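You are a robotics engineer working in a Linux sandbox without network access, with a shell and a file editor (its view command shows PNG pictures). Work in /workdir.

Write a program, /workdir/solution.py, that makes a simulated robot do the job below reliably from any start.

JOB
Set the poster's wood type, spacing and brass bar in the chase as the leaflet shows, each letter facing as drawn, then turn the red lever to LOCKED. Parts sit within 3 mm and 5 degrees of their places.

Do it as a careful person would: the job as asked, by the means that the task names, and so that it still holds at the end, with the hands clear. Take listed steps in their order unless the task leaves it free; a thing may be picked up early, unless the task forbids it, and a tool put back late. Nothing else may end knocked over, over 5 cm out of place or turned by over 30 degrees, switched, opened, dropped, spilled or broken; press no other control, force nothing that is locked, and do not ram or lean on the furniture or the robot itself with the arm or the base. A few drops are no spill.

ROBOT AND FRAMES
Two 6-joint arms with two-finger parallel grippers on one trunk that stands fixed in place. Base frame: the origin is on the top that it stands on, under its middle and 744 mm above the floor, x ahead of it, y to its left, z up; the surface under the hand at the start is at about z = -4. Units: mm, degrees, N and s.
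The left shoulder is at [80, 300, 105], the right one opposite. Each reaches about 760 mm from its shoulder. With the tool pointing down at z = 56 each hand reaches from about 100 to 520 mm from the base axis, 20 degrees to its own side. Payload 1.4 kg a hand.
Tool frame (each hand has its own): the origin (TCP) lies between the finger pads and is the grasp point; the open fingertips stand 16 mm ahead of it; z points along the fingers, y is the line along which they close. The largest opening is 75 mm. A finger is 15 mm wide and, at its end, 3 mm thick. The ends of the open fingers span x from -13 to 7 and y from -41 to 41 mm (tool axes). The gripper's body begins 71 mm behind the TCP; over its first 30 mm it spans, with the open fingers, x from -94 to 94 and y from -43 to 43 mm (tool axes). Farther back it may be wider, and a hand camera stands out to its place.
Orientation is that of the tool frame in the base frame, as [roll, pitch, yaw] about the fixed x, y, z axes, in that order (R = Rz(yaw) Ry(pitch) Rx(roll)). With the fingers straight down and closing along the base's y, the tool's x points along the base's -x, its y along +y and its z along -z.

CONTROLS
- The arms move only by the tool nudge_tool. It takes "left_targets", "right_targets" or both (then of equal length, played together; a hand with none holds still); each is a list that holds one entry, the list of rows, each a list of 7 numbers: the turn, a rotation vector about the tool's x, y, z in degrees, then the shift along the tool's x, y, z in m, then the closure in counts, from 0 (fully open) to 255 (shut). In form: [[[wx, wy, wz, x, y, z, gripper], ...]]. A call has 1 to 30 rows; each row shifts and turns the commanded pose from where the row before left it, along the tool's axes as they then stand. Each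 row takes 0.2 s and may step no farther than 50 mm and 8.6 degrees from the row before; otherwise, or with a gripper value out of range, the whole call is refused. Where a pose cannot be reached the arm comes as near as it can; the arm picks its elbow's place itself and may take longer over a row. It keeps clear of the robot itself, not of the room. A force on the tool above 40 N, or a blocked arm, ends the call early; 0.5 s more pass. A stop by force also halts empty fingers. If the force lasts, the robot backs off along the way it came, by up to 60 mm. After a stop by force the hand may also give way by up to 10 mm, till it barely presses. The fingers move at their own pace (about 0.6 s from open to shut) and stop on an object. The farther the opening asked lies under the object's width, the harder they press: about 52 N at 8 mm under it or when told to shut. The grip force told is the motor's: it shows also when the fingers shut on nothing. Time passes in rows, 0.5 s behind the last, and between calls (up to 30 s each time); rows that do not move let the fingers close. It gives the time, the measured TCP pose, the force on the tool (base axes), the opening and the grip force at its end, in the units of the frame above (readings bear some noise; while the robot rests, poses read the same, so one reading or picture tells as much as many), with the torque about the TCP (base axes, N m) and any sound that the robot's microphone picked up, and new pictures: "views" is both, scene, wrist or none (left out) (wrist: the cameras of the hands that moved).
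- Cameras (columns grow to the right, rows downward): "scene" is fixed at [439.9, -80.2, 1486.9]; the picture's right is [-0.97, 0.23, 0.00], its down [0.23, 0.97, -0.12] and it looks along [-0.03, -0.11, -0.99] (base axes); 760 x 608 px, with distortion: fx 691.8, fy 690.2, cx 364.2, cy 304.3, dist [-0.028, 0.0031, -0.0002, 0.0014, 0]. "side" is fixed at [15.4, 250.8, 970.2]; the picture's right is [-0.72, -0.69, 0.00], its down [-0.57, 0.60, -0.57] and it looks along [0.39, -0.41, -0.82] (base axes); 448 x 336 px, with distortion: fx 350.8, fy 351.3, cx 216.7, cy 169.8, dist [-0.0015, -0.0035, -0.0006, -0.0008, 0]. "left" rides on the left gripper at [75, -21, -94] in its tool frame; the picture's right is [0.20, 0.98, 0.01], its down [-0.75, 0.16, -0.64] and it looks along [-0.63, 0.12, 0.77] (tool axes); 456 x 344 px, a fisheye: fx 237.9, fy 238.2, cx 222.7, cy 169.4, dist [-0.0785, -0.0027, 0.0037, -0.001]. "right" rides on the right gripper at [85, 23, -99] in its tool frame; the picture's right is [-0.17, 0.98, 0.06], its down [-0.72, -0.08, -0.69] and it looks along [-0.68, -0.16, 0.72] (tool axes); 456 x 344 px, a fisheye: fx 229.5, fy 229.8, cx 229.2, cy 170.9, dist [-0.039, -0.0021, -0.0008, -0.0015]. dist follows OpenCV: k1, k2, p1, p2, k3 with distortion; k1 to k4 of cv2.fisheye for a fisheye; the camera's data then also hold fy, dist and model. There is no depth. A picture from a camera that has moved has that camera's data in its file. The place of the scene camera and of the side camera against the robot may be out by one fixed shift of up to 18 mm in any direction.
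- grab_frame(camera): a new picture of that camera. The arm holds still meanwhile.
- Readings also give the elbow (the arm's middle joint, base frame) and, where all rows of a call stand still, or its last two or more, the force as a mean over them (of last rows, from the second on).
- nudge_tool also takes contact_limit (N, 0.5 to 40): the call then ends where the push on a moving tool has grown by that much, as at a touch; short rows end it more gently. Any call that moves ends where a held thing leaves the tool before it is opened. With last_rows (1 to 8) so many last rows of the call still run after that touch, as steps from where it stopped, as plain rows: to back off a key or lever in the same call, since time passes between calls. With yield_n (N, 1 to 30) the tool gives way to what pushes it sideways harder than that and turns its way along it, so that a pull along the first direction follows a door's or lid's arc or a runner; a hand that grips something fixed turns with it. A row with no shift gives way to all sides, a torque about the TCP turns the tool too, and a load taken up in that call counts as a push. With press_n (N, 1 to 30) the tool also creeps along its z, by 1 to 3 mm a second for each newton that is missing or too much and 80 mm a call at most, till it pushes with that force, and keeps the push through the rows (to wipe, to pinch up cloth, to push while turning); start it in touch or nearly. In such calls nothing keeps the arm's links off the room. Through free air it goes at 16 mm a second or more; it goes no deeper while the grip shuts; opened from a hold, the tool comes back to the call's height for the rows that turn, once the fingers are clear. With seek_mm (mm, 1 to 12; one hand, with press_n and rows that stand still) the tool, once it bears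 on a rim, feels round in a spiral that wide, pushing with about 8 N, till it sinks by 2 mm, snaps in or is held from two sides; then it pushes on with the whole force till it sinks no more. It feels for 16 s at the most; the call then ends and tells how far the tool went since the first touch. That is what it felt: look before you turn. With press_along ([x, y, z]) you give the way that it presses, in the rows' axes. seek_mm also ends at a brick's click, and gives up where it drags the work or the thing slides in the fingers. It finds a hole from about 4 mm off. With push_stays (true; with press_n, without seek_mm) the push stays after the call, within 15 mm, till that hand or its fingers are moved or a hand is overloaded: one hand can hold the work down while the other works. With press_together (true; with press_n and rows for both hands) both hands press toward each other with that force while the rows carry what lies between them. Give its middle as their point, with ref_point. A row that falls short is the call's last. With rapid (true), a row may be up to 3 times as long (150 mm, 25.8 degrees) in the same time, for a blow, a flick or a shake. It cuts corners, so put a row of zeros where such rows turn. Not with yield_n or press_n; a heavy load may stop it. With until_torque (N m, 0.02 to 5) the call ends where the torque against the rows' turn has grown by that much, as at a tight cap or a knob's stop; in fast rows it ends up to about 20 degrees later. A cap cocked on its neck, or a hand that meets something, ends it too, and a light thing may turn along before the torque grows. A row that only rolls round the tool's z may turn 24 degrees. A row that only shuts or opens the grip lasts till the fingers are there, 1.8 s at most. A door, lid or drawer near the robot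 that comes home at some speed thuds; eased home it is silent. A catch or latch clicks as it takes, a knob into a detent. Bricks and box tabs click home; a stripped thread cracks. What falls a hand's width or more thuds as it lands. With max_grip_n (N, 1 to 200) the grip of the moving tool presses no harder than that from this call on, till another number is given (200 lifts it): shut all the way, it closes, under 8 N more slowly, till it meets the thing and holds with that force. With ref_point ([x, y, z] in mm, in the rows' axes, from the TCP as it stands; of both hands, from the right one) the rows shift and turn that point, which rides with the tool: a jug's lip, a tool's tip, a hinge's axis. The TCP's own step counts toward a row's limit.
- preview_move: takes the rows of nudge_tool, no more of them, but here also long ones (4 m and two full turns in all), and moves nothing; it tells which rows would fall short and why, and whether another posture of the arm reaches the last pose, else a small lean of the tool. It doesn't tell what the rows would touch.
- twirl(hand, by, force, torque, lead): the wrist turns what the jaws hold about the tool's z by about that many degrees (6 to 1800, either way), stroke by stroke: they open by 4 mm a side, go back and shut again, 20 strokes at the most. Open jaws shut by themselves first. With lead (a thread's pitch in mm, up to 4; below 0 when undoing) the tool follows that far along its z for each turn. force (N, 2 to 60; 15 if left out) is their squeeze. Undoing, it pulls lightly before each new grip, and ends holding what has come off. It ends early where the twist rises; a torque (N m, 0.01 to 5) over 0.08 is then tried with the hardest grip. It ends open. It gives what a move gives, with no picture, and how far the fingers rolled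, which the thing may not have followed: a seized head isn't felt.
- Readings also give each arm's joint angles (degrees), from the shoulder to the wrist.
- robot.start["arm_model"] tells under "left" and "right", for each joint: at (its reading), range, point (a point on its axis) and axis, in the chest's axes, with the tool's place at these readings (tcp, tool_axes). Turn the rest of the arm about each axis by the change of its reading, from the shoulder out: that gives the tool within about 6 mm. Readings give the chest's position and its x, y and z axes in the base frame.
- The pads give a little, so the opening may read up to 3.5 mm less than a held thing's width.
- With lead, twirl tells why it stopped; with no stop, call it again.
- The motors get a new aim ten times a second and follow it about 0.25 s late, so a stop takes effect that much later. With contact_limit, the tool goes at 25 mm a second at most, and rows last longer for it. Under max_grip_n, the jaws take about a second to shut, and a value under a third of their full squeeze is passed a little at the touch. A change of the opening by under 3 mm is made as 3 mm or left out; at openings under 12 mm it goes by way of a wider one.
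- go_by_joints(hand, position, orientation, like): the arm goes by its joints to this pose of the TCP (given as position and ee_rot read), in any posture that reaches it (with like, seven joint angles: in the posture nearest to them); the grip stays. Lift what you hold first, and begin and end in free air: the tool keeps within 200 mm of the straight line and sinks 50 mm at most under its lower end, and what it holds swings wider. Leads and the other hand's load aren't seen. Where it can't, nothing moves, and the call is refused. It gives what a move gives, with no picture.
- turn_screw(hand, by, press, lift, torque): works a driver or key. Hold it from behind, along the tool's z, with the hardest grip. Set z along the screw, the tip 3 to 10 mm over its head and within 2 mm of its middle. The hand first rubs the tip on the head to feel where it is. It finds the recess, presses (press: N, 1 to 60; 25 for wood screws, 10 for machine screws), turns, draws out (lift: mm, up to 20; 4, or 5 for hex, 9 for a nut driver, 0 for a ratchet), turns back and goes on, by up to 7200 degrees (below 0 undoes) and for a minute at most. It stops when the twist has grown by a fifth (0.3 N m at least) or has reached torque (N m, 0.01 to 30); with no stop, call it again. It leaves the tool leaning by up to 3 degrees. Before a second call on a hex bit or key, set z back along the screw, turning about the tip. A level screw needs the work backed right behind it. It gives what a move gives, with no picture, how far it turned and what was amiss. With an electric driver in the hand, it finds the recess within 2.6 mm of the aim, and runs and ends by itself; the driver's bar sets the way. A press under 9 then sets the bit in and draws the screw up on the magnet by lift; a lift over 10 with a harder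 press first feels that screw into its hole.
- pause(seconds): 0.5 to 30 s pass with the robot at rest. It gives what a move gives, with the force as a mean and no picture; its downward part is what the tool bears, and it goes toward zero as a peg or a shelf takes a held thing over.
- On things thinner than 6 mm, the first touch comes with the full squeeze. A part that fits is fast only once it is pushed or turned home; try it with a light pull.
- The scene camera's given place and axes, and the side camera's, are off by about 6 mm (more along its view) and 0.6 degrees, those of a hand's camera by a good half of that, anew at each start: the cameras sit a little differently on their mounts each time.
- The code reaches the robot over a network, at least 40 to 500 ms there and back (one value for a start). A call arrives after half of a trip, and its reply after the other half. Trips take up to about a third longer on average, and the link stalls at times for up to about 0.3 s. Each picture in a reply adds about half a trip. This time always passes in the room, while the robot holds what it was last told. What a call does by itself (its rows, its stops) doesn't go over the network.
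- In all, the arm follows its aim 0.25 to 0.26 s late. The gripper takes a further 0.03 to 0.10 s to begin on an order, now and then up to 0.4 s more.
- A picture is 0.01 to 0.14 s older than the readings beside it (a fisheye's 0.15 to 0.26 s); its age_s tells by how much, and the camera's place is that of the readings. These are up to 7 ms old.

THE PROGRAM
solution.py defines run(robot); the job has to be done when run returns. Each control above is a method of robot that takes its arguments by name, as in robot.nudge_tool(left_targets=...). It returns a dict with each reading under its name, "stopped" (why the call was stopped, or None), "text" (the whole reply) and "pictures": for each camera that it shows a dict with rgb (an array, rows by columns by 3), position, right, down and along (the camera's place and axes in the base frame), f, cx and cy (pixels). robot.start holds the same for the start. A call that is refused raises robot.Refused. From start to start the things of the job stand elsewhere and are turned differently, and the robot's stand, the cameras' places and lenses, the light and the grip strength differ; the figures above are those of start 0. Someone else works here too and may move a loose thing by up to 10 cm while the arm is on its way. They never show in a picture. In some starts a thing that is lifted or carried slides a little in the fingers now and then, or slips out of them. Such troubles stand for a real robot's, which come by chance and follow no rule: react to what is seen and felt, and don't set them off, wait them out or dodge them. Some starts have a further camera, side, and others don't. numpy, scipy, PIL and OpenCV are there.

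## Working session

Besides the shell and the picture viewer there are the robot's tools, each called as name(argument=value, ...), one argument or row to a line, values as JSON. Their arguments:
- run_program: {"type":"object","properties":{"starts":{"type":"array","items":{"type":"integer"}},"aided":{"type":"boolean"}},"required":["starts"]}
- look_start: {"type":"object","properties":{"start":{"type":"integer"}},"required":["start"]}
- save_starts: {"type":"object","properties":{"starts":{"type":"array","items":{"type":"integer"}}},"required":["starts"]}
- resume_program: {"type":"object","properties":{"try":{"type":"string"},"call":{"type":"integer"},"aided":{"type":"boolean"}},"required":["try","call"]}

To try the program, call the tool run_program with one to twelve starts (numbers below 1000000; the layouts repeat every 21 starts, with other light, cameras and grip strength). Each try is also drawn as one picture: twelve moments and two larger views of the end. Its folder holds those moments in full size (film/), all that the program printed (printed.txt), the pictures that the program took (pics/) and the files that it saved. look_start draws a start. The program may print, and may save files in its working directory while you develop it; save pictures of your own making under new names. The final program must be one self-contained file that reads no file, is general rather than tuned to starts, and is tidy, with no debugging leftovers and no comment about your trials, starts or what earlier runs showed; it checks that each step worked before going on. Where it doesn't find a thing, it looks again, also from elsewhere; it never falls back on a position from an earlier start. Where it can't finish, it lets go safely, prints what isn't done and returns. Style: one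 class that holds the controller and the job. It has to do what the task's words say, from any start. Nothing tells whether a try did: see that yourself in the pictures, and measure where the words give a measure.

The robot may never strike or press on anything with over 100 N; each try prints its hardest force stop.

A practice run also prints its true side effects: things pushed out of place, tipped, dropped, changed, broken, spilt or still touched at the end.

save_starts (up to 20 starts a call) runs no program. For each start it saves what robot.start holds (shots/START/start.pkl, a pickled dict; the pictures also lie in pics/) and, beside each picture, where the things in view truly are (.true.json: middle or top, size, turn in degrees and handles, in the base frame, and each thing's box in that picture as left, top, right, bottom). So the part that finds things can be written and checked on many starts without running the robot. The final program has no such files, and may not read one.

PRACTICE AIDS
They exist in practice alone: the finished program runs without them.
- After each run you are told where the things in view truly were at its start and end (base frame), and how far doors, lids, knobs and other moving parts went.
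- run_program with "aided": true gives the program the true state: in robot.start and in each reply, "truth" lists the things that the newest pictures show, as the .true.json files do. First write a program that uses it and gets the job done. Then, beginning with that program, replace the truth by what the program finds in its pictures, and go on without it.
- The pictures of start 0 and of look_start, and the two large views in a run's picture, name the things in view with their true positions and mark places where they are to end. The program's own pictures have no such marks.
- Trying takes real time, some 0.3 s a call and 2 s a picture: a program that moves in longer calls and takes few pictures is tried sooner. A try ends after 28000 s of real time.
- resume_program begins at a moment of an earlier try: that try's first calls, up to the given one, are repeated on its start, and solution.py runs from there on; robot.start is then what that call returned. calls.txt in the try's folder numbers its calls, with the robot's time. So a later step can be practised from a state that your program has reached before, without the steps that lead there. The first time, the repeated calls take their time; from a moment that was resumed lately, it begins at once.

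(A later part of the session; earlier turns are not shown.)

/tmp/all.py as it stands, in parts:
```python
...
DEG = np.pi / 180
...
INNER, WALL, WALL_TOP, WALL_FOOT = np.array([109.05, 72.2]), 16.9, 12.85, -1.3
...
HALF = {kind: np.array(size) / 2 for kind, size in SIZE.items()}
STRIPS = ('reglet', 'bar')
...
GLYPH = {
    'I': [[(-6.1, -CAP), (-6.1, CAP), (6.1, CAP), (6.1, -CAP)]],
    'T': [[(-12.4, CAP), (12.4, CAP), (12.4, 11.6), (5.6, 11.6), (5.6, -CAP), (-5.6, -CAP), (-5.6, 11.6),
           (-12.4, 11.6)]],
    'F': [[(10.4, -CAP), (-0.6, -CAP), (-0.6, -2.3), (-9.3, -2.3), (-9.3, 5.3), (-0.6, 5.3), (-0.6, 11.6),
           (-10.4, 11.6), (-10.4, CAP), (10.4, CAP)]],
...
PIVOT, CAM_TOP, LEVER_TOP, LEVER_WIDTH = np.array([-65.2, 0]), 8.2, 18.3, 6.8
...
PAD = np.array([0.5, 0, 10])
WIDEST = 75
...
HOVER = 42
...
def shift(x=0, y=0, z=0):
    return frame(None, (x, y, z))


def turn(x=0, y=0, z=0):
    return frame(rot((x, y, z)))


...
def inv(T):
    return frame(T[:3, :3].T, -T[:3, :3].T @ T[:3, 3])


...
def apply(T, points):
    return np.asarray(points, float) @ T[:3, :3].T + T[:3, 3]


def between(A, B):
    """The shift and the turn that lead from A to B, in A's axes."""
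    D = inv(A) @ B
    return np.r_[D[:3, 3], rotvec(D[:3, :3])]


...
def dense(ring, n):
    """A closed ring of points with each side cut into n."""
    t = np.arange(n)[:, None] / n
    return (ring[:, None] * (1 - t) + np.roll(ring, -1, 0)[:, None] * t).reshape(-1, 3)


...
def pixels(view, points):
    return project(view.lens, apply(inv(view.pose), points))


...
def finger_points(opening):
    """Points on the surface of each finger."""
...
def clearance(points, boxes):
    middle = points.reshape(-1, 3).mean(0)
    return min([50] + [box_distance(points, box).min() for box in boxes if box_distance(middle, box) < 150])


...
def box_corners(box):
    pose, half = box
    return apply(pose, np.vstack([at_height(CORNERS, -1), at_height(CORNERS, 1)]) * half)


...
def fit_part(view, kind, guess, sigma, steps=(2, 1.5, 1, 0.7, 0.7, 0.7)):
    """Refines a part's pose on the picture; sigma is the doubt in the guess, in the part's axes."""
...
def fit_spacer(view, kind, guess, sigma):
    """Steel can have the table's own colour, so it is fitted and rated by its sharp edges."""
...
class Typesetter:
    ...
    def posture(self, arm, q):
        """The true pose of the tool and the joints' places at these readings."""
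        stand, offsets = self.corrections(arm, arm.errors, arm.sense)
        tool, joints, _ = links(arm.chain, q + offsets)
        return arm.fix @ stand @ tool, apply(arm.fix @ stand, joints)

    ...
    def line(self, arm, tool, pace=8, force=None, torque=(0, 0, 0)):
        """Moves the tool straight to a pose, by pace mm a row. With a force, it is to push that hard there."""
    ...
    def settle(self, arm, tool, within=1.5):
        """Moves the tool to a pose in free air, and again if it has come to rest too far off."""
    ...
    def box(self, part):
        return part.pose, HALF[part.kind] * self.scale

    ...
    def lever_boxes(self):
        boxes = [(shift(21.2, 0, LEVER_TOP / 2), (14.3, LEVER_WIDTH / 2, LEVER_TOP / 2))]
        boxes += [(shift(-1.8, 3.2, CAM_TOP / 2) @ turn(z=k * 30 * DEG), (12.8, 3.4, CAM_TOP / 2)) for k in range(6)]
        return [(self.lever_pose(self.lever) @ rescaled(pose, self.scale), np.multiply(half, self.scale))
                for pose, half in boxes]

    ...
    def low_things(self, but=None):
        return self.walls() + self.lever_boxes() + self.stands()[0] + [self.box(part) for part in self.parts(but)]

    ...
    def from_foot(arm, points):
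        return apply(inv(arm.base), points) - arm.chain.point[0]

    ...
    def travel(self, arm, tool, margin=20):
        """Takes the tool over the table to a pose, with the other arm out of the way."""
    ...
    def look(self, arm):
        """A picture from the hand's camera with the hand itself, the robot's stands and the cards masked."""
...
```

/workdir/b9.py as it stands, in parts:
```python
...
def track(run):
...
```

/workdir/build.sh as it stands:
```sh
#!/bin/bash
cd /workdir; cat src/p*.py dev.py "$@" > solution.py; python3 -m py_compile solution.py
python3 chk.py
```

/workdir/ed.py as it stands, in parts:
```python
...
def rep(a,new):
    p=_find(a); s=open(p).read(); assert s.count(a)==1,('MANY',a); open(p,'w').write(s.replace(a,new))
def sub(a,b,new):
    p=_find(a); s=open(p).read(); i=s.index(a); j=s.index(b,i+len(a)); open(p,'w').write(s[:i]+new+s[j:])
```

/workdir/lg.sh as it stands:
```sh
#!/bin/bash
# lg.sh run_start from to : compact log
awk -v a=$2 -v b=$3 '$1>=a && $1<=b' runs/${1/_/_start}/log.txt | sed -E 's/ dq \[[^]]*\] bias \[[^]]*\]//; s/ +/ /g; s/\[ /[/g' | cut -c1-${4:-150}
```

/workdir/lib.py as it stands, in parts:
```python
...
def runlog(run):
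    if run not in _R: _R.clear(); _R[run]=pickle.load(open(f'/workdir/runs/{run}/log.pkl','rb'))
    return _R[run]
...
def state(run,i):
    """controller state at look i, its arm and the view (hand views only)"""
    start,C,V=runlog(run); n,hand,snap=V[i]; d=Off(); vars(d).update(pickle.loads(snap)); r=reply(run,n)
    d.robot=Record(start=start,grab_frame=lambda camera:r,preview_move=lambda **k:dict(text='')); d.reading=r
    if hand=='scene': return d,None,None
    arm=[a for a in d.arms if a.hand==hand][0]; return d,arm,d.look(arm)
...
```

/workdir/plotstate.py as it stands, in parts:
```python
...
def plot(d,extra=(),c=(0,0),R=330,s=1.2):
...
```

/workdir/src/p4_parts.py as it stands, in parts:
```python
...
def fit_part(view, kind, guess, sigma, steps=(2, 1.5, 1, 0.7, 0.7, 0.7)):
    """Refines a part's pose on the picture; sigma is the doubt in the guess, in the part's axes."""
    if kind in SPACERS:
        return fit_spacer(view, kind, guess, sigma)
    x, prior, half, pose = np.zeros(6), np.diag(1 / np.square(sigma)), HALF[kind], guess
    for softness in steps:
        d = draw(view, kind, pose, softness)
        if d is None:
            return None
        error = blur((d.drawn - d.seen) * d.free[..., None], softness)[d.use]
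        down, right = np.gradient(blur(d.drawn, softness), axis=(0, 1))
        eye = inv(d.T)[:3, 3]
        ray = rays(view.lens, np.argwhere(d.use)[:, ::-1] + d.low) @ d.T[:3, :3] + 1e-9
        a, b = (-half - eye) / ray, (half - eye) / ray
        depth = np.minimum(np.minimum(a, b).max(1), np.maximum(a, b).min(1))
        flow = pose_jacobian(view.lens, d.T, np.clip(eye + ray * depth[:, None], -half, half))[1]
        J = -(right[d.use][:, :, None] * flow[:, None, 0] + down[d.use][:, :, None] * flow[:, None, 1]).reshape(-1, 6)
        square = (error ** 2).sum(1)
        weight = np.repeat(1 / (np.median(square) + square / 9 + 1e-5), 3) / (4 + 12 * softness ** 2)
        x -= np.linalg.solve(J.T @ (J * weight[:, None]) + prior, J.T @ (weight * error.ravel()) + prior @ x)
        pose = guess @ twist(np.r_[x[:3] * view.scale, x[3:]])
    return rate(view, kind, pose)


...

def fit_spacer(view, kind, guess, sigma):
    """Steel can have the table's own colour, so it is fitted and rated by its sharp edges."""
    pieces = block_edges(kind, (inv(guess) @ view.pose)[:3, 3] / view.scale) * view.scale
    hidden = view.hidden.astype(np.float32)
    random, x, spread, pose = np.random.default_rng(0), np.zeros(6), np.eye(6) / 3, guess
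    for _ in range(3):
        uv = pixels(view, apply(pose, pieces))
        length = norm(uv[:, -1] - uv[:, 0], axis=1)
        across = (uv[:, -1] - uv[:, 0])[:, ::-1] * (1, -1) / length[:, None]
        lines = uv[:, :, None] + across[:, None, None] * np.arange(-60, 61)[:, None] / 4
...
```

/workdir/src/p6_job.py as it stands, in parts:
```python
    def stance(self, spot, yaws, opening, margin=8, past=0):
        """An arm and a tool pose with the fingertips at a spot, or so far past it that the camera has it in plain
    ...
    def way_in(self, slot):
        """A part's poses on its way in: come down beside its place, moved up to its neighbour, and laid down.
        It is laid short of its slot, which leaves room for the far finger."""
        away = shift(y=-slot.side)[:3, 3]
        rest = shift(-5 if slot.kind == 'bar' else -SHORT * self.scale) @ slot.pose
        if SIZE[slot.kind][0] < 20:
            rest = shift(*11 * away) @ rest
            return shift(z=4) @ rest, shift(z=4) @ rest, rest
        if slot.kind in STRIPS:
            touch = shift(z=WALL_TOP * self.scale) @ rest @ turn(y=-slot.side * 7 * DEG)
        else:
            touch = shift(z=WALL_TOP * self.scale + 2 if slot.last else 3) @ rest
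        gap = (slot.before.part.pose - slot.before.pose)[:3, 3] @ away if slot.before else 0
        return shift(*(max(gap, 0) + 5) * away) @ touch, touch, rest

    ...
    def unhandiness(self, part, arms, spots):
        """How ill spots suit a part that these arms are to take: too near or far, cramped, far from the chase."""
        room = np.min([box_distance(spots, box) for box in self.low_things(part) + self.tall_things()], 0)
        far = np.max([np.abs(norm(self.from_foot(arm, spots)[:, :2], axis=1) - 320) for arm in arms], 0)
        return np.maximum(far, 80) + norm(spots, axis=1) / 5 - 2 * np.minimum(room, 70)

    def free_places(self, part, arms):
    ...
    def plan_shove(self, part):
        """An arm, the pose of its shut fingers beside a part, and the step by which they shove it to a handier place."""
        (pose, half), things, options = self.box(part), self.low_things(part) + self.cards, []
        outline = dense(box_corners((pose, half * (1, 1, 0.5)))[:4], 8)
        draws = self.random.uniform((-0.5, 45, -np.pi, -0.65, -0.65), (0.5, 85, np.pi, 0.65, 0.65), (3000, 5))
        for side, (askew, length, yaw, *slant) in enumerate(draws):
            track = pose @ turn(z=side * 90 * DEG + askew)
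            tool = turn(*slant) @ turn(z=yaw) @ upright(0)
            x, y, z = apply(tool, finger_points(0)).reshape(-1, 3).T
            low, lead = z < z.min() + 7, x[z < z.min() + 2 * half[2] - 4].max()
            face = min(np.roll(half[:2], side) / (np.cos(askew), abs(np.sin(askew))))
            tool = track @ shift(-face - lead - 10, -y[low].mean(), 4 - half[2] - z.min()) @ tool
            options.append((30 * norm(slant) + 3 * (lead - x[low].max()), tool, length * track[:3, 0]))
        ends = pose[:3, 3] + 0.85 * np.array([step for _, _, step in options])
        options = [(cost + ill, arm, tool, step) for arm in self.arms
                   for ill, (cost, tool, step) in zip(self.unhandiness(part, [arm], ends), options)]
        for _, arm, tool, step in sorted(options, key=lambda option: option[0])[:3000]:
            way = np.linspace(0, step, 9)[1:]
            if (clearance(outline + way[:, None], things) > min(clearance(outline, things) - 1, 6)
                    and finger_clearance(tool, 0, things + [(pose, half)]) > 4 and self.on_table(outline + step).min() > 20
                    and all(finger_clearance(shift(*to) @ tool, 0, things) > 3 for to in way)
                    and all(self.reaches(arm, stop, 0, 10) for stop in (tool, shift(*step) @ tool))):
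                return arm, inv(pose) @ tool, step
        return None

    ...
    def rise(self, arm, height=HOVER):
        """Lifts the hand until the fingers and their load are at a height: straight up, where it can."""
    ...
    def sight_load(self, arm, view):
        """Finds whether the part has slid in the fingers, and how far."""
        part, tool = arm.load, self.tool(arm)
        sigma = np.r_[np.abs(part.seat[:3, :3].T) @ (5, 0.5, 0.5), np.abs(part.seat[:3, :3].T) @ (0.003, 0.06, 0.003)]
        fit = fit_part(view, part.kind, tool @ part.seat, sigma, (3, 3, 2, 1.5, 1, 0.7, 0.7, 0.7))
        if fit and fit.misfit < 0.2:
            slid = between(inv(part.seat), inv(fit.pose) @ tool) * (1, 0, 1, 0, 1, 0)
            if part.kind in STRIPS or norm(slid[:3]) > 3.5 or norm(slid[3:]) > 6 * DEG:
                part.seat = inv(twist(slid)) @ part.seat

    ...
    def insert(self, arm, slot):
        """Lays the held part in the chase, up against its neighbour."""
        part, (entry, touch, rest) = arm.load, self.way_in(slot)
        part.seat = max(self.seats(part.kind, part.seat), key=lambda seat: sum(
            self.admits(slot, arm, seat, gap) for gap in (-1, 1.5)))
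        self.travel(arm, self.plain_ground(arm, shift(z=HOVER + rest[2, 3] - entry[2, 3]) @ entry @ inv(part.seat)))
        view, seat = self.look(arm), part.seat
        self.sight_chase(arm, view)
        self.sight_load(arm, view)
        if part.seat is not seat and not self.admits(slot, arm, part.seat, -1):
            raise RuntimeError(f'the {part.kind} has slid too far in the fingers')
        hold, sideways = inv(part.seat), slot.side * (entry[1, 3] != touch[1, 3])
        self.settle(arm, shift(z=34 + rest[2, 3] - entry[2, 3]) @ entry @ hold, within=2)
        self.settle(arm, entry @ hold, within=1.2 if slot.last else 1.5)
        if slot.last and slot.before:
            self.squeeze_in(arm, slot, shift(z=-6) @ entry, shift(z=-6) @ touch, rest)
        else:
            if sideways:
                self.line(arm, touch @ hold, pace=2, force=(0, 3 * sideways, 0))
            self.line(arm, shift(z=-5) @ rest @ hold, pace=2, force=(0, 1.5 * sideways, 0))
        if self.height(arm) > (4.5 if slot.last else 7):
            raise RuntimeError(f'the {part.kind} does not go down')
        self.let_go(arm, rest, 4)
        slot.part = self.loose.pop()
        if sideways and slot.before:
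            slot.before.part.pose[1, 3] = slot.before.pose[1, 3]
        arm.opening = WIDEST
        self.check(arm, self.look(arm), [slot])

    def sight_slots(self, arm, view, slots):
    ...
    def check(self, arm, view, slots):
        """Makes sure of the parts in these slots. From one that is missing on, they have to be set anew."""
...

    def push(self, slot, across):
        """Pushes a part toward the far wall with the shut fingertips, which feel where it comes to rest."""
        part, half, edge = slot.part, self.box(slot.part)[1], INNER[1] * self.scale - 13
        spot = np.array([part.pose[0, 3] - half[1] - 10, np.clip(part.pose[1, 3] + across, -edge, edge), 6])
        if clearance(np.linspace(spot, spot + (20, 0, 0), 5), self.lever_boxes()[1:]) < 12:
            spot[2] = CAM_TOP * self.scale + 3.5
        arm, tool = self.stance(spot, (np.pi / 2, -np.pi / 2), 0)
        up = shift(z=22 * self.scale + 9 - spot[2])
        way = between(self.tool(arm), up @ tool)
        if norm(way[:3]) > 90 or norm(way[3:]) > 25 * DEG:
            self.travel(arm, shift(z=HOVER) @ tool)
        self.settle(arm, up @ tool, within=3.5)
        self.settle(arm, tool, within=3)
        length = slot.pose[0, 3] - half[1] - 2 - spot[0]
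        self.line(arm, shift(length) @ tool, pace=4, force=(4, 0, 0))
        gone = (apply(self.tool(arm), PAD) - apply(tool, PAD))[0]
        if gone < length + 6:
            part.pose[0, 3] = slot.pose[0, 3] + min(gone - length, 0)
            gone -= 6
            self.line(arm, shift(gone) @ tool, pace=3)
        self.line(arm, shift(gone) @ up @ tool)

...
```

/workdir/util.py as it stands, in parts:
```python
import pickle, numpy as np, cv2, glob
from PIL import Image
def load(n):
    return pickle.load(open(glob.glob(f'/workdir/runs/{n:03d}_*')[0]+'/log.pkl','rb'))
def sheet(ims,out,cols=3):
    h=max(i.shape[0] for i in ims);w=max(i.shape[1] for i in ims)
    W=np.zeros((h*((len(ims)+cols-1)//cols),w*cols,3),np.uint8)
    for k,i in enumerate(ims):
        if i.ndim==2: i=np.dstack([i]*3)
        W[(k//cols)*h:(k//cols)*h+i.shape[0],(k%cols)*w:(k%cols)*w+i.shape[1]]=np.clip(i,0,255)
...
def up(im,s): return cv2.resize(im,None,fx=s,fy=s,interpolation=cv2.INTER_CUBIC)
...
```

```bash
cd /workdir && export OMP_NUM_THREADS=1 && cat > t_load2.py <<'E'
from lib import *
import sys
ims=[]
for a in sys.argv[1:]:
    if '_' in a: run=a.replace('_','_start'); V=runlog(run)[2]; continue
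    i=min(range(len(V)),key=lambda k:abs(V[k][0]-int(a))); d,arm,v=state(run,i)
    part,tool=arm.load,d.tool(arm)
    sigma = np.r_[np.abs(part.seat[:3, :3].T) @ (5, 0.5, 0.5), np.abs(part.seat[:3, :3].T) @ (0.003, 0.06, 0.003)]
    im=up(np.clip(v.image*190,0,255).astype(np.uint8),3); raw=im.copy()
    for T,c in ((tool@part.seat,(0,0,255)),(fit_part(v, part.kind, tool @ part.seat, sigma, (3, 3, 2, 1.5, 1, 0.7, 0.7, 0.7)).pose,(255,0,0)),(fit_spacer(v,part.kind,tool@part.seat,sigma).pose,(0,200,0))):
        uv=(pixels(v,dense(box_corners((T,HALF[part.kind]*v.scale))[4:],16))+.5)*3-.5
        cv2.polylines(im,[(uv*16).astype(np.int32)],True,c,1,cv2.LINE_AA,4)
    ims+= [raw[:690,480:830].copy(),im[:690,480:830].copy()]
sheet(ims,'v/a.png',4)
E
python3 t_load2.py 020_30 623 020_24 720; ./lg.sh 020_30 606 623 170
```

```text
606 mv r 5 T (-39.5 -56.7 23.2 y-90.7 t0.4) [-12.92 0.57 -3.97] e128 w 0.0 [-5.2, -2.1, -0.5] 
607 mv r 2 (-46.5 -56.6 21.8 y-90.3 t0.3) [-0.98 -0.52 0.29] e130 w 0.0 [2.2, -0.4, 1.0] 
608 mv r 4 (-44.7 -55.8 48.9 y-90.1 t0.1) [0.81 0.43 0.59] e125 w 0.0 [-0.1, -0.4, -0.5] 
608 PUSHED M 0.3 z 1.7
609 mv r 2 (-44.7 -55.7 58.4 y-89.9 t0.4) [0.03 0.04 0.83] e124 w 75.1 [-1.8, -0.1, -1.6] 
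611 mv r 9 (22.7 -21.4 72.0 y-30.3 t0.4) [-0.55 1.5 -0.46] e96 w 75.1 [-2.7, -0.7, -0.7] 
612 mv r 2 T (22.8 -21.4 72.0 y-30.2 t0.4) [0.09 -0.01 -0.01] e96 w 75.1 [-2.5, -0.4, -1.0] 
612 look 79 right
612 edges chase_edges 108 0.95 [-0.1 -0.17 -0.02] [0.01 -0.07 0.24]
612 refit 9 [1.21 -0.01 -1.08] [-0.66 -0.47 -1.77] mis 0.12 hue 0.07 shown 0.88 ok
612 refit narrow [3.05 -3.2 -0.03] [0.02 -0. -0.78] mis 0.06 hue 0.00 shown 0.16 BAD
612 refit Y [0.7 -0.44 -1.13] [-0.49 -0.05 -0.49] mis 0.08 hue 0.04 shown 0.98 ok
612 refit A [1.68 0.06 -2.4 ] [-1.85 0.16 0.46] mis 0.07 hue 0.05 shown 0.91 ok
612 refit M [0.11 0.8 -0.93] [-0.8 0.78 -1.37] mis 0.08 hue 0.14 shown 0.78 ok
612 PLAN bar (115.8 -270.7 2.0 y80.2 t0.0) ('right', 0, 0, 0, '0.9', array([22.5 , 0. , 13.83]), False) 0.1s t 1219.7
614 mv r 20 (121.2 -247.9 58.3 y80.5 t0.2) [0.72 -1.09 0.51] e66 w 28.8 [-4.2, 1.5, -0.4] 
615 mv r 2 T (121.2 -248.0 58.5 y80.5 t0.2) [-0.01 -0.1 0.2 ] e66 w 28.8 [-2.7, 1.2, -1.3] 
615 look 80 right
615 refit bar [0.19 0.38 -3.38] [0.14 0.39 0.11] mis 0.15 hue 0.09 shown 1.00 ok
615 take_in 1 gone new
615 INSPECT bar (115.8 -270.7 2.0 y80.3 t0.0) fix [0.34 -0.25 3.38]
616 mv r 4 (120.9 -247.9 33.8 y80.4 t0.4) [1.25 0.62 -0.02] e72 w 28.8 [-0.1, 0.0, 0.3] 
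617 mv r 3 (121.1 -248.5 15.6 y80.4 t0.2) [1.45 0.01 -0.27] e75 w 28.8 [1.2, -0.8, 1.8] 
618 mv r 1 (119.0 -248.3 15.4 y80.3 t0.3) [-0.65 0.2 -0.39] e75 w 28.8 [2.4, 0.6, 0.0] 
619 mv r 3 T (119.0 -248.3 14.9 y80.4 t0.3) [0.12 0.19 -0.5 ] e75 w 12.8 [2.4, -0.9, 2.6] 
620 mv r 6 (117.8 -248.1 59.8 y80.5 t0.9) [-1.11 0.43 -2.79] e66 w 12.8 [-0.2, 0.2, -3.9] 
622 mv r 27 (-62.1 -81.2 59.9 y-89.6 t6.6) [2.08 -1.44 0.23] e125 w 12.8 [2.5, -1.1, -2.6] 
623 mv r 2 T (-62.2 -81.2 59.9 y-89.6 t6.6) [-0.1 0.01 -0. ] e125 w 12.8 [0.9, -0.4, -2.1] 
623 look 81 right
623 edges chase_edges 80 1.00 [-0.31 -0.25 -0.5 ] [0.16 -0.01 0.18]
623 LOAD bar [-1.11 -0.37 -0.77] [-0.08 6.46 -0.14] mis 0.19 hue 0.14 shown 0.92 ok w -0.2
```

View /workdir/v/a.png

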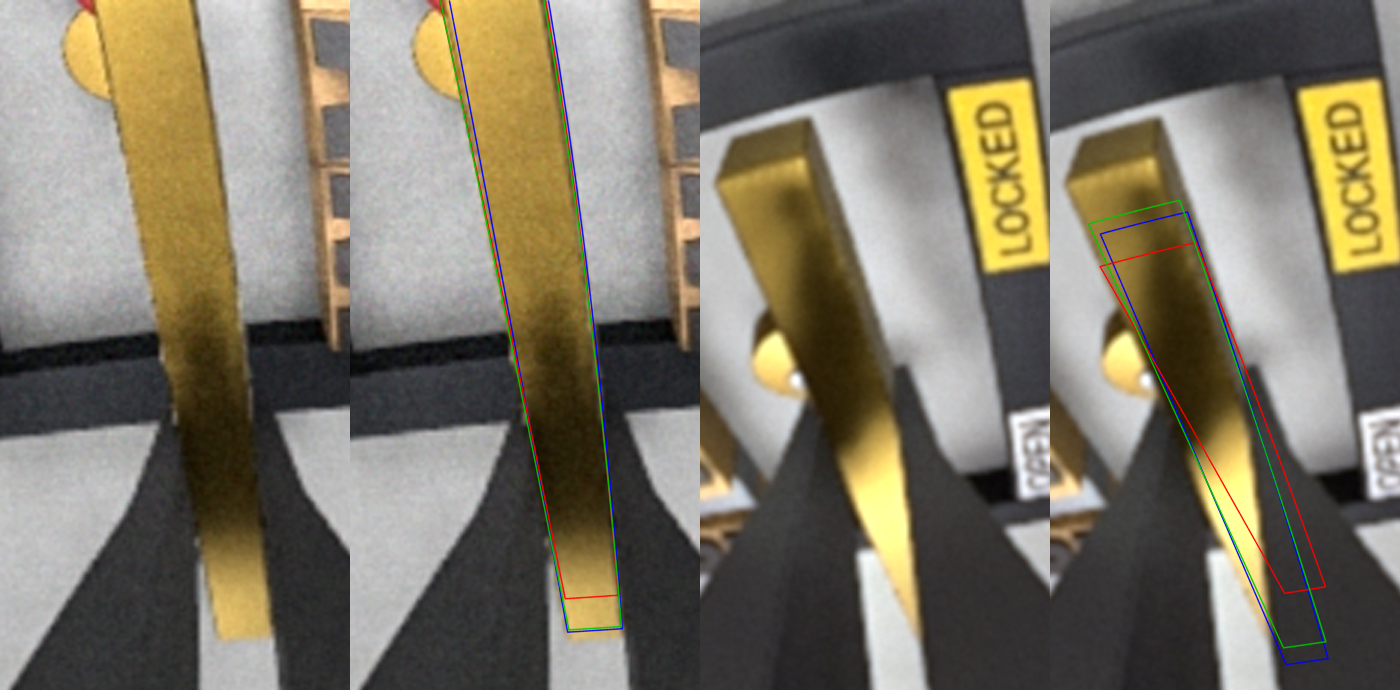

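```bash
cd /workdir && python3 - <<'E'
import glob,re,numpy as np
n=0
for f in sorted(glob.glob('runs/01[4-9]*/log.txt')+glob.glob('runs/02*/log.txt')):
    for l in open(f):
        if ' LOAD ' in l:
            m=re.findall(r'\[([^]]*)\]',l)
            if len(m)<2: continue
            n+=1
            p,r=[np.array(x.split(),float) for x in m[:2]]
            if np.linalg.norm(p)>3 or np.linalg.norm(r)>5: print(f[5:-8].replace('_start','_'),re.sub(' +',' ',l.strip()))
print(n)
E
ls runs/020_start25; grep -n "edges chase" runs/020_start25/log.txt | tail -4;  grep -n "edges chase" runs/020_start28/log.txt | tail -4; ./lg.sh 020_28 622 632 150
```

```text
015_21 67 LOAD narrow [ 3.33 0.47 -1.74] [-0.13 2.67 0.24] mis 0.07 hue 2.81 shown 0.89 BAD w -0.5
015_21 102 LOAD T [-1.74 0.34 -3.17] [-0.31 -2.54 -0.45] mis 0.03 hue 0.04 shown 0.92 ok w -0.8
015_21 136 LOAD N [1.81 0.39 2.72] [-0.91 -0.54 -0.5 ] mis 0.04 hue 0.06 shown 0.91 ok w -0.5
015_21 155 LOAD I [ 1.94 0.18 -2.76] [ 0.18 0.56 -0.35] mis 0.12 hue 0.09 shown 0.90 ok w -0.8
015_22 89 LOAD narrow [ 0.73 -0.09 -0.81] [ 0.16 -5.9 -0.29] mis 0.11 hue 0.13 shown 0.87 ok w -0.6
015_22 171 LOAD I [-3.38 0.65 -3.18] [0.3 0.22 0.11] mis 0.02 hue 0.02 shown 0.92 ok w -0.8
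015_3 72 LOAD narrow [ 3.62 -0.99 -3.29] [ 0.11 -2.84 -0.38] mis 0.06 hue 0.18 shown 0.91 ok w -0.6
015_3 393 LOAD wide [-0.85 -0.35 3.47] [-0.02 -2.09 0.05] mis 1.49 hue 1.15 shown 0.92 BAD w -0.2
015_3 582 LOAD narrow [ 1.38 -0.86 -0.47] [-0.19 -4.99 0.4 ] mis 0.67 hue 0.81 shown 0.87 BAD w -0.6
015_4 68 LOAD narrow [ 1.32 -0.38 -0.66] [-0. 5.19 0. ] mis 0.11 hue 0.07 shown 0.89 ok w -0.9
015_4 607 LOAD narrow [-1.8 0.22 -2. ] [ -0.08 -16.63 -0.03] mis 0.04 hue 3.50 shown 0.88 BAD w -0.9
015_5 66 LOAD narrow [-1.64 0.54 -8.02] [ 0.16 -6.1 -0.09] mis 0.04 hue 0.82 shown 0.93 BAD w -1.1
015_6 69 LOAD narrow [-3.95 0.46 -5.4 ] [ -0.14 -11.55 -0.19] mis 0.05 hue 3.66 shown 0.92 BAD w -0.7
015_7 64 LOAD narrow [-2.5 0.52 -2.8 ] [ -0.19 -12.25 -0.23] mis 0.05 hue 3.86 shown 0.90 BAD w -0.6
015_7 617 LOAD bar [-1.2 0.73 5.48] [ 0.15 -3.4 -0.24] mis 0.22 hue 0.12 shown 0.81 ok w -0.1
015_8 136 LOAD T [-0.83 -0.56 -3.25] [ 0.01 -4. 0.22] mis 0.10 hue 0.06 shown 0.89 ok w -0.6
015_8 164 LOAD N [-2.42 -0.05 2.47] [ 0.55 0.49 -0.37] mis 0.11 hue 0.09 shown 0.90 ok w -0.6
015_8 330 LOAD A [2.67 0.36 2.19] [ 0.27 -0.21 0.01] mis 0.03 hue 0.04 shown 0.92 ok w -0.3
015_8 454 LOAD reglet [-1.38 0.74 -2.98] [ 0.05 -0.08 0.14] mis 0.04 hue 0.06 shown 0.76 ok w -0.9
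015_8 752 LOAD bar [ 1.01 -0.11 -0.16] [ 0.03 -6.65 -0.03] mis 0.30 hue 0.20 shown 0.62 ok w -0.2
015_8 762 LOAD bar [-7.82 0.82 -0.06] [0.02 5.82 0.04] mis 0.16 hue 0.18 shown 0.57 ok w -0.2
019_10 208 LOAD N [0.45 0.73 3.02] [3.69 0.39 0.33] mis 0.03 hue 0.06 shown 0.85 ok w -0.7
019_10 249 LOAD I [-3.02 0.04 -1.81] [-0.15 0.15 -0.17] mis 0.04 hue 0.04 shown 0.91 ok w -0.7
019_10 267 LOAD R [ 2.02 -0.23 3. ] [ 0.27 -2.44 0.11] mis 0.06 hue 0.06 shown 0.87 ok w -0.7
019_10 398 LOAD F [-1.27 -0.6 -3.5 ] [-0.22 -1.41 -0.5 ] mis 0.10 hue 0.07 shown 0.90 ok w -0.7
019_10 495 LOAD R [ 2.23 -0.43 2.77] [ 0.4 -3.57 0.37] mis 0.02 hue 0.03 shown 0.89 ok w -0.7
019_21 103 LOAD T [-1.67 0.28 -2.84] [-0.11 -2.27 -0.34] mis 0.04 hue 0.04 shown 0.92 ok w -0.7
019_21 161 LOAD I [ 1.94 0.01 -2.66] [ 0. 0.09 -0.1 ] mis 0.12 hue 0.09 shown 0.91 ok w -0.7
019_21 205 LOAD P [-8.53 0.75 -0.88] [-0.12 8.6 -0.13] mis 0.09 hue 0.09 shown 0.95 ok w -0.7
019_22 76 LOAD narrow [8.26 0.03 0.01] [ 0.01 -2.12 0. ] mis 0.04 hue 0.00 shown 0.66 ok w -0.7
019_22 159 LOAD I [-2.42 0.65 -2.49] [ 0.2 0.06 -0.04] mis 0.02 hue 0.02 shown 0.92 ok w -1.1
019_26 364 LOAD P [-0.5 0.44 -0.96] [-0.11 -5.02 -0.27] mis 0.05 hue 0.06 shown 0.90 ok w -0.8
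019_26 570 LOAD I [-4.67 0.38 0.55] [-0.1 9.08 -0.12] mis 0.43 hue 1.00 shown 0.80 BAD w -3.8
019_26 606 LOAD R [ 0.08 -1.8 2.79] [-2.5 0.21 0.11] mis 0.03 hue 0.04 shown 0.84 ok w -0.7
019_26 1049 LOAD Y [-2.71 -0.47 5.46] [ 0.09 -2.72 -0.05] mis 0.19 hue 0.18 shown 0.87 ok w -0.8
019_26 1069 LOAD Y [ 3.08 0.15 -7.02] [-0.47 3.5 0.45] mis 0.03 hue 0.04 shown 0.91 ok w -0.8
019_27 67 LOAD narrow [ 3.03 -0.02 -0.1 ] [-0.01 -0.97 0.02] mis 0.06 hue 0.00 shown 0.60 ok w -0.7
019_27 153 LOAD R [-1.82 -0.13 2.88] [-0.17 1.08 0.11] mis 0.08 hue 0.06 shown 0.89 ok w -0.7
019_27 476 LOAD wide [ 1.52 0.32 -1.55] [ 0.06 -5.15 -0.07] mis 0.03 hue 0.00 shown 0.72 ok w -0.3
019_27 507 LOAD wide [-3.02 0.25 0.25] [-0. 1.42 0. ] mis 0.02 hue 1.33 shown 0.66 BAD w -0.3
019_27 526 LOAD wide [-3.3 -0.18 -0.12] [ 0. -2.59 -0.01] mis 0.06 hue 0.00 shown 0.68 ok w -0.3
019_31 447 LOAD N [0.18 1.57 3.76] [2.54 0.56 0.28] mis 0.04 hue 0.06 shown 0.88 ok w -0.6
019_4 128 LOAD I [ 1.86 -0.22 -2.92] [ 0.13 0.57 -0.25] mis 0.05 hue 0.03 shown 0.90 ok w -0.9
019_4 481 LOAD I [ 2.23 0.47 -2.92] [ 0.36 -0.5 -0.21] mis 0.01 hue 0.01 shown 0.89 ok w -0.9
019_6 609 LOAD 9 [1.65 0.68 3.76] [ 0.29 -3.8 -0.03] mis 0.05 hue 0.07 shown 0.89 ok w -0.6
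020_23 142 LOAD I [ 0.1 -0.26 -5.75] [-0.57 -1.83 0.84] mis 0.04 hue 0.05 shown 0.89 ok w -2.3
020_24 127 LOAD N [-0.64 1.83 2.3 ] [-0.5 0.07 0.13] mis 0.08 hue 0.07 shown 0.89 ok w -0.7
020_24 720 LOAD bar [ 4.75 -1.74 -5.84] [ 0.3 -12.31 0.15] mis 0.35 hue 0.41 shown 0.66 BAD w -0.3
020_24 734 LOAD bar [2.51 0.53 2.02] [ 0.15 -2.88 0.61] mis 0.11 hue 0.16 shown 0.62 ok w -0.3
020_25 107 LOAD N [-1.94 -0.51 2.73] [-0.27 4.01 0.29] mis 0.13 hue 0.11 shown 0.88 ok w -0.9
020_27 108 LOAD N [-1.96 -0.05 5.1 ] [ 0.11 1.13 -0.03] mis 0.08 hue 0.08 shown 0.89 ok w -0.7
020_27 753 LOAD A [-0.64 0.11 2.94] [-0.2 -1.89 0.32] mis 0.15 hue 0.13 shown 0.89 ok w -0.7
020_27 786 LOAD M [ 2.02 -0.67 -2.24] [-0.07 0.41 0.08] mis 0.04 hue 0.20 shown 0.92 ok w -0.5
020_28 125 LOAD I [ 0.11 -0. 1.25] [ 0.26 -5.12 -0.46] mis 0.06 hue 0.07 shown 0.87 ok w -1.0
020_28 266 LOAD F [-2.71 0.71 -1.11] [ 0.06 0.05 -0.21] mis 0.02 hue 0.03 shown 0.91 ok w -0.8
020_28 324 LOAD I [-0.79 -6.35 -3.21] [-0.71 0.05 0.22] mis 0.02 hue 0.03 shown 0.78 ok w -1.2
020_28 551 LOAD A [-0.54 0.17 3.86] [-0.22 -2.24 0.42] mis 0.13 hue 0.12 shown 0.88 ok w -0.8
020_28 635 LOAD bar [ 6.05 0.99 -0.29] [-0.02 -3.19 -0.3 ] mis 0.16 hue 0.11 shown 0.83 ok w -0.2
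020_29 379 LOAD R [ 0.44 -0.4 3.49] [ 0.09 -3.95 -0.21] mis 0.02 hue 0.01 shown 0.88 ok w -0.7
020_30 139 LOAD I [6.14 1.57 4.29] [ 0.56 10.04 0.22] mis 0.10 hue 0.07 shown 0.87 ok w -0.7
020_30 157 LOAD I [0.08 0.01 1. ] [ 0.08 -5.83 -0.17] mis 0.05 hue 0.06 shown 0.88 ok w -0.7
020_30 329 LOAD I [ 1.46 -0.05 -2.93] [ 0.45 3.45 -0.51] mis 0.08 hue 0.06 shown 0.91 ok w -0.7
020_30 550 LOAD A [-0.72 0.26 3.14] [-0.18 -2.72 0.32] mis 0.15 hue 0.13 shown 0.89 ok w -0.7
020_30 623 LOAD bar [-1.11 -0.37 -0.77] [-0.08 6.46 -0.14] mis 0.19 hue 0.14 shown 0.92 ok w -0.2
020_31 476 LOAD I [-3.01 -0.01 -3.28] [-0.26 -3.63 -0.12] mis 0.07 hue 0.05 shown 0.93 ok w -1.2
020_31 667 LOAD A [ 2.31 0.44 -5.12] [ 0.14 6.25 -0.4 ] mis 0.16 hue 0.13 shown 0.93 ok w -0.9
519
calls.txt
film
film.png
log.pkl
log.txt
pics
printed.txt
solution.py
1057:1319    edges chase_edges 118 0.99 [ 0.2   0.21 -0.84] [0.07 0.07 0.14]
1077:1329    edges chase_edges 109 0.99 [ 0.63 -0.43 -1.39] [ 0.15  0.05 -0.01]
1091:1339    edges chase_edges 107 0.91 [-0.64  0.37 -0.47] [-0.15  0.04  0.19]
1109:1353    edges chase_edges 105 1.00 [-0.01  0.14 -1.17] [-0.01  0.12 -0.13]
901:643    edges chase_edges 48 0.75 [ 0.2   0.29 -0.2 ] [ 0.   -0.13  0.16]
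912:653    edges chase_edges 81 0.85 [-0.14 -0.06 -0.16] [-0.    0.03 -0.01]
925:662    edges chase_edges 85 0.96 [-0.67  0.74 -0.83] [ 0.02 -0.04  0.09]
943:676    edges chase_edges 102 0.98 [-0.77  0.4  -1.44] [ 0.04 -0.13  0.23]
623 mv r 63 (-74.4 86.1 65.1 y88.9 t2.7) [4.69 1.05 -1.28] e114 w 12.8 [2.0, 1.0, -1.8] 
624 mv r 2 T (-74.5 86.0 65.1 y88.9 t2.7) [-0.11 -0.09 0. ] e114 w 12.8 [0.4, -0.7, -2.1] 
624 look 82 right
624 edges chase_edges 71 0.97 [0.26 0.41 -1.24] [-0.01 -0.17 0.01]
624 LOAD bar [-1.22 0.58 1.87] [0.11 -1.92 0.04] mis 0.23 hue 0.15 shown 0.80 ok w -0.2
625 mv r 9 (-46.1 27.8 60.6 y89.7 t2.9) [3.44 1.61 2.22] e117 w 12.8 [1.1, 2.8, -2.4] 
626 mv r 1 (-48.4 25.9 59.2 y89.7 t2.9) [1.01 0.31 0.76] e118 w 12.8 [2.2, 1.7, -2.8] 
627 mv r 3 (-47.7 26.1 37.2 y89.8 t3.1) [1.63 0.85 -1.13] e121 w 12.8 [-0.6, 0.0, -1.7] 
628 mv r 1 (-50.0 25.4 37.5 y90.1 t3.3) [-0.64 0.09 -0.8 ] e122 w 12.8 [0.4, 0.8, -3.1] 
629 mv r 3 T (-48.3 21.7 40.2 y89.8 t3.3) [0.63 11.22 0.54] e122 w 12.8 [-0.4, 5.9, 0.3] 
630 mv r 11 T (-44.8 24.0 35.7 y90.2 t10.2) [4.2 7.18 18.2 ] e121 w 12.8 [-4.8, 3.6, 16.9] 
630 TROUBLE the bar does not go down
631 mv r 1 T (-46.4 23.8 36.9 y90.1 t10.1) [-1.54 -0.14 1.14] e121 w 12.8 [-2.4, 1.0, 0.0] 
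632 mv r 4 (-45.4 24.5 63.9 y90.2 t10.0) [0.91 0.69 -0.21] e117 w 12.8 [-0.6, 0.4, -3.8] 
```

```bash
cd /workdir && grep -E "SHOVE|DRAG|PLAN|TROUBLE|take_in|INSPECT" runs/020_start25/log.txt | awk '$1>=230 && $1<=1010' | sed -E 's/ +/ /g; s/array//g' | cut -c1-200; cat plotstate.py | head -30
```

```text
271 PLAN F (-202.8 52.3 5.7 y-23.0 t0.0) None 14.6s t 487.5
275 SHOVE F (-202.8 52.3 5.7 y-23.0 t0.0) ('left', ([ 46. , -534.82, -58.08]), '(-197.4 10.8 15.9 y-115.8 t35.5)', ([-3.88, 79.58, 0. ])) 3.5s
279 take_in 12 gone new
279 INSPECT F (-202.8 52.3 5.7 y-23.7 t0.0) fix [ 1.84 0.87 -0.51]
289 take_in 12 gone new F(-229.3 93.9 5.7 y25.8 t0.0)
348 PLAN F (-229.3 93.9 5.7 y25.8 t0.0) None 31.0s t 555.1
352 SHOVE F (-229.3 93.9 5.7 y25.8 t0.0) ('left', ([ 18.34, -494.02, -57.84]), '(-193.2 74.4 14.4 y-17.1 t23.8)', ([-64.1 , 46.59, 0. ])) 4.7s
356 take_in 12 gone new
356 INSPECT F (-229.3 93.9 5.7 y26.9 t0.0) fix [ 3.26 0.97 -0.64]
363 take_in 12 gone new F(-265.4 94.2 5.7 y34.8 t0.0)
403 PLAN F (-265.4 94.2 5.7 y34.8 t0.0) None 22.9s t 614.1
444 SHOVE F (-265.4 94.2 5.7 y34.8 t0.0) None 33.1s
804 DRAG F (-265.4 94.2 5.7 y34.8 t0.0) None 157.9s
810 take_in 12 gone new
810 INSPECT F (-265.4 94.2 5.7 y34.2 t0.0) fix [ 6.38 -1.32 -0.81]
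810 TROUBLE the F cannot be taken
851 PLAN F (-265.4 94.2 5.7 y34.2 t0.0) None 23.1s t 838.0
861 SHOVE F (-265.4 94.2 5.7 y34.2 t0.0) ('right', ([-17.71, 105.31, -57.68]), '(-294.2 86.1 14.6 y-175.9 t13.4)', ([62.28, 25.24, 0. ])) 8.8s
865 take_in 12 gone new
865 INSPECT F (-265.4 94.2 5.7 y34.8 t0.0) fix [ 5.24 0.01 -1.65]
868 TROUBLE the right arm fell short
876 take_in 12 gone Y(-64.9 -130.5 5.7 y-81.6 t0.0) bar(132.9 -228.0 1.8 y99.3 t0.0) A(-86.2 -194.8 5.7 y78.0 t0.0) A(-196.8 -94.8 5.7 y19.9 t0.0) M(21.7 -172.0 5.7 y14.7 t0.0) reglet(132.8 198.1 1.8 
914 PLAN F (-266.7 93.2 5.7 y34.8 t0.0) None 25.3s t 913.3
949 SHOVE F (-266.7 93.2 5.7 y34.8 t0.0) ('right', ([-18.98, 104.3 , -57.67]), '(-298.2 88.3 15.4 y160.3 t29.2)', ([65.12, 17.79, 0. ])) 25.6s
953 take_in 12 gone new
953 INSPECT F (-266.7 93.2 5.7 y33.4 t0.0) fix [ 6.05 -1.57 0.66]
962 take_in 12 gone new F(-220.5 105.8 5.7 y26.6 t0.0)
975 PLAN F (-220.5 105.8 5.7 y26.6 t0.0) ('right', 0, 0, -10, '1.0', ([-0.46, 0. , 15.45]), False) 14.5s t 983.5
978 take_in 12 gone new
978 INSPECT F (-220.5 105.8 5.7 y26.2 t0.0) fix [ 4.51 -1.7 0.35]
995 PLAN A (-86.2 -194.8 5.7 y77.6 t0.0) ('right', 0, 0, 0, '0.0', ([ 0.5 , 0. , 15.01]), False) 0.3s t 1018.3
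998 take_in 11 gone new
998 INSPECT A (-86.2 -194.8 5.7 y78.9 t0.0) fix [-0.59 2.83 1. ]
from lib import *
def plot(d,extra=(),c=(0,0),R=330,s=1.2):
    im=np.full((int(2*R*s),int(2*R*s),3),235,np.uint8)
    f=lambda p:((np.stack([R-(p[...,1]-c[1]),R-(p[...,0]-c[0])],-1))*s).astype(np.int32)
    for b,col in [(b,(90,90,90)) for b in d.low_things()]+[(b,(200,0,0)) for b in d.tall_things()]:
        cv2.polylines(im,[f(box_corners(b)[:4])],True,col,1)
    for p in d.parts(): text(im,p.kind[:2],f(p.pose[:3,3])-(6,-4),(0,0,200))
    cv2.polylines(im,[f(d.table)],True,(0,150,0),1)
    for pts in extra:
        for p in f(pts): cv2.circle(im,tuple(int(v) for v in p),1,(255,0,255),-1)
    return im
```

```bash
cd /workdir && export OMP_NUM_THREADS=1 && python3 - <<'E'
from plotstate import *
ims=[]
for run,call in (('020_start25',271),('020_start31',94),('020_start21',319)):
    V=runlog(run)[2]; i=max(k for k in range(len(V)) if V[k][0]<=call); d,arm,v=state(run,i)
    ims.append(plot(d,c=(-100,100),R=420,s=0.62))
    print([ (a.hand,d.posture(a,a.q)[1][0]) for a in d.arms])
sheet(ims,'v/a.png',3)
E
ls shots | tr '\n' ' '; grep -hE "SHOVE|DRAG" runs/01[6-9]*/log.txt runs/02*/log.txt | wc -l
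```

```text
[('right', array([-259.41,  -26.41,   61.59])), ('left', array([-244.87,  570.11,   65.13]))]
[('left', array([-260.7 ,   60.61,   58.83])), ('right', array([-212.06, -537.68,   63.09]))]
[('right', array([-287.67,  -30.22,   58.23])), ('left', array([-232.3 ,  564.55,   58.45]))]
0 1 10 2 21 22 23 24 25 26 27 28 29 3 30 31 4 42 43 44 45 46 47 48 49 5 50 51 52 6 63 64 65 66 67 68 69 7 70 71 8 9 24
```

View /workdir/v/a.png

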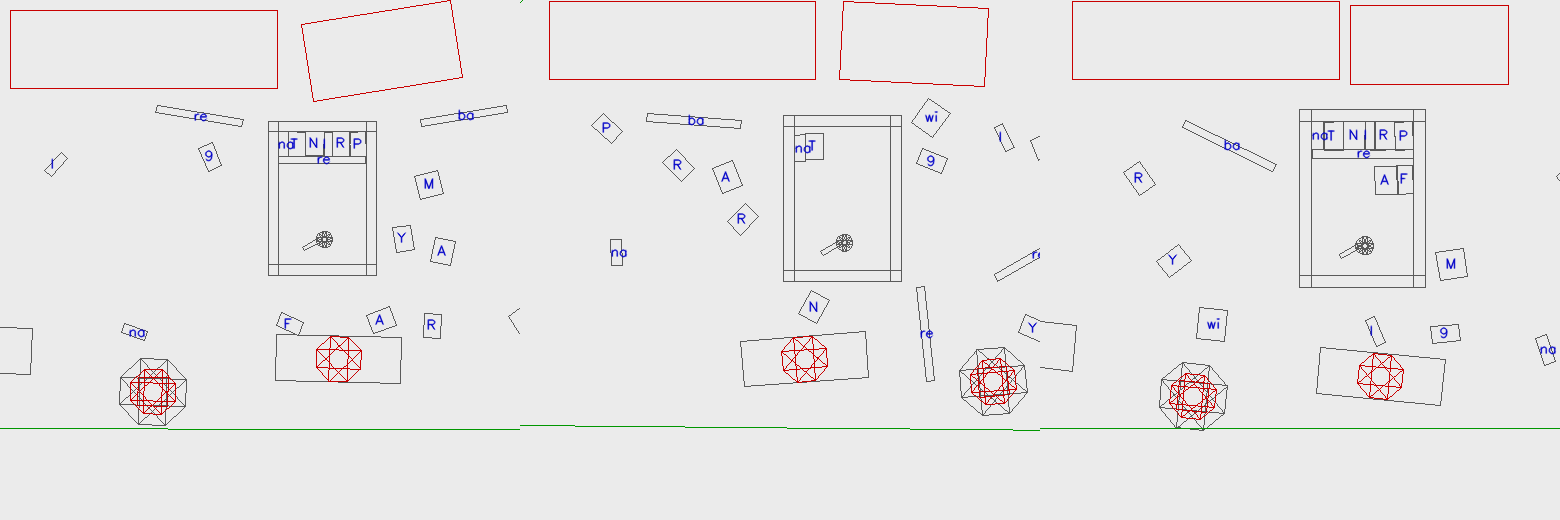

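```bash
cd /workdir && cat ed.py && cat > e1.py <<'E'
from ed import *
rep("""        far = np.max([np.abs(norm(self.from_foot(arm, spots)[:, :2], axis=1) - 320) for arm in arms], 0)
        return np.maximum(far, 80) + norm(spots, axis=1) / 5 - 2 * np.minimum(room, 70)""",
"""        far = np.max([np.abs(norm(self.from_foot(arm, spots)[:, :2], axis=1) - 320) for arm in arms], 0)
        ahead = self.from_foot(arms[0], spots)[:, 0]
        return np.maximum(far, 80) + norm(spots, axis=1) / 5 - 2 * np.minimum(room, 70) - 2 * np.minimum(ahead, 60)""")
rep("too near or far, cramped, far from the chase.", "too near, far or far back, or cramped.")
rep("options.append((30 * norm(slant) + 3 * (lead - x[low].max()), tool, length * track[:3, 0]))",
    "options.append((30 * (norm(slant) + abs(askew)) + 3 * (lead - x[low].max()), tool, length * track[:3, 0]))")
rep("""            touch = shift(z=WALL_TOP * self.scale) @ rest @ turn(y=-slot.side * 7 * DEG)
        else:
            touch = shift(z=WALL_TOP * self.scale + 2 if slot.last else 3) @ rest
""", """            touch = shift(z=11 * self.scale) @ rest @ turn(y=-slot.side * 7 * DEG)
            return shift(-3, 9 * away[1], 5) @ touch, touch, rest
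        touch = shift(z=WALL_TOP * self.scale + 2 if slot.last else 3) @ rest
""")
rep("""        fit = fit_part(view, part.kind, tool @ part.seat, sigma, (3, 3, 2, 1.5, 1, 0.7, 0.7, 0.7))
        if fit and fit.misfit < 0.2:
            slid = between(inv(part.seat), inv(fit.pose) @ tool) * (1, 0, 1, 0, 1, 0)
            if part.kind in STRIPS or norm(slid[:3]) > 3.5 or norm(slid[3:]) > 6 * DEG:
""", """        if part.kind == 'bar':
            fit = fit_metal(view, part.kind, tool @ part.seat, sigma)
        else:
            fit = fit_part(view, part.kind, tool @ part.seat, sigma, (3, 3, 2, 1.5, 1, 0.7, 0.7, 0.7))
        if fit and fit.misfit < 0.2:
            slid = between(inv(part.seat), inv(fit.pose) @ tool) * (1, 0, 1, 0, 1, 0)
            if norm(slid[:3]) > 3.5 or norm(slid[3:]) > 6 * DEG:
""")
rep("return fit_spacer(view", "return fit_metal(view")
rep('''def fit_spacer(view, kind, guess, sigma):
    """Steel can have the table's own colour, so it is fitted and rated by its sharp edges."""''',
'''def fit_metal(view, kind, guess, sigma):
    """Metal mirrors, and steel can have the table's own colour, so it is fitted and rated by its sharp edges."""''')
rep("""        else:
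            if sideways:
                self.line(arm, touch @ hold, pace=2, force=(0, 3 * sideways, 0))
""", """        else:
            if part.kind in STRIPS:
                self.line(arm, shift(z=-5) @ entry @ hold, pace=3, force=(0, 0, 0))
            if sideways:
                self.line(arm, touch @ hold, pace=2, force=(0, 3 * sideways, 0))
""")
rep("""        arm.opening = WIDEST
        self.check(arm, self.look(arm), [slot])
""", """        if slot.last and part.kind not in GLYPH:
            above = self.tool(arm)
            for side in (-slot.side, slot.side)[:2 - bool(slot.before)]:
                self.sweep(slot, side)
            self.travel(arm, above)
        arm.opening = WIDEST
        self.check(arm, self.look(arm), [slot])
""")
sub("    def push(self, slot, across):", "        length = slot.pose[0, 3] - half[1] - 2 - spot[0]", '''    def poise(self, arm, tool):
        """Brings the shut fingertips down to a pose in or by the chase, from just over the type."""
        up = shift(z=22 * self.scale + 9 - apply(tool, finger_points(0))[..., 2].min())
        way = between(self.tool(arm), up @ tool)
        if norm(way[:3]) > 90 or norm(way[3:]) > 25 * DEG:
            self.travel(arm, shift(z=HOVER) @ tool)
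        self.settle(arm, up @ tool, within=3.5)
        self.settle(arm, tool, within=3)
        return up

    def sweep(self, slot, side):
        """Runs the fingertips in over a side wall, just above a low part: an end that lies on the wall slides off."""
        part, step = slot.part, shift(y=-side * 42)
        spot = np.array([part.pose[0, 3], side * (INNER[1] * self.scale + 26), 2 * self.box(part)[1][2] + 5])
        if clearance(spot, self.low_things(part)[4:]) < 16:
            return
        arm, tool = self.stance(spot, (np.pi / 2, -np.pi / 2), 0)
        self.poise(arm, tool)
        self.line(arm, step @ tool, pace=4, force=(0, 0, 0))
        if norm(apply(self.tool(arm), PAD) - apply(step @ tool, PAD)) > 10:
            self.loose.append(part)
            slot.part = None
            raise RuntimeError(f'the {part.kind} is caught on the wall')
        self.rise(arm)

    def push(self, slot, across):
        """Pushes a part toward the far wall with the shut fingertips, which feel where it comes to rest."""
        part, half, edge = slot.part, self.box(slot.part)[1], INNER[1] * self.scale - 13
        spot = np.array([part.pose[0, 3] - half[1] - 10, np.clip(part.pose[1, 3] + across, -edge, edge), 6])
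        if clearance(np.linspace(spot, spot + (20, 0, 0), 5), self.lever_boxes()[1:]) < 12:
            spot[2] = CAM_TOP * self.scale + 3.5
        arm, tool = self.stance(spot, (np.pi / 2, -np.pi / 2), 0)
        up = self.poise(arm, tool)
''')
E
python3 e1.py && ./build.sh && grep -n "up = self.poise" -A4 src/p6_job.py
```

```text
import glob
def _find(a):
    hits=[p for p in sorted(glob.glob('/workdir/src/p*.py'))+['/workdir/dev.py'] if a in open(p).read()]
    assert hits,('NOT FOUND',a); return hits[0]
def rep(a,new):
    p=_find(a); s=open(p).read(); assert s.count(a)==1,('MANY',a); open(p,'w').write(s.replace(a,new))
def sub(a,b,new):
    p=_find(a); s=open(p).read(); i=s.index(a); j=s.index(b,i+len(a)); open(p,'w').write(s[:i]+new+s[j:])
find_parts undefined {'DEBUG'}
turn_lever undefined {'say'}
work undefined {'say'}
485:        up = self.poise(arm, tool)
486-        length = slot.pose[0, 3] - half[1] - 2 - spot[0]
487-        self.line(arm, shift(length) @ tool, pace=4, force=(4, 0, 0))
488-        gone = (apply(self.tool(arm), PAD) - apply(tool, PAD))[0]
489-        if gone < length + 6:
```

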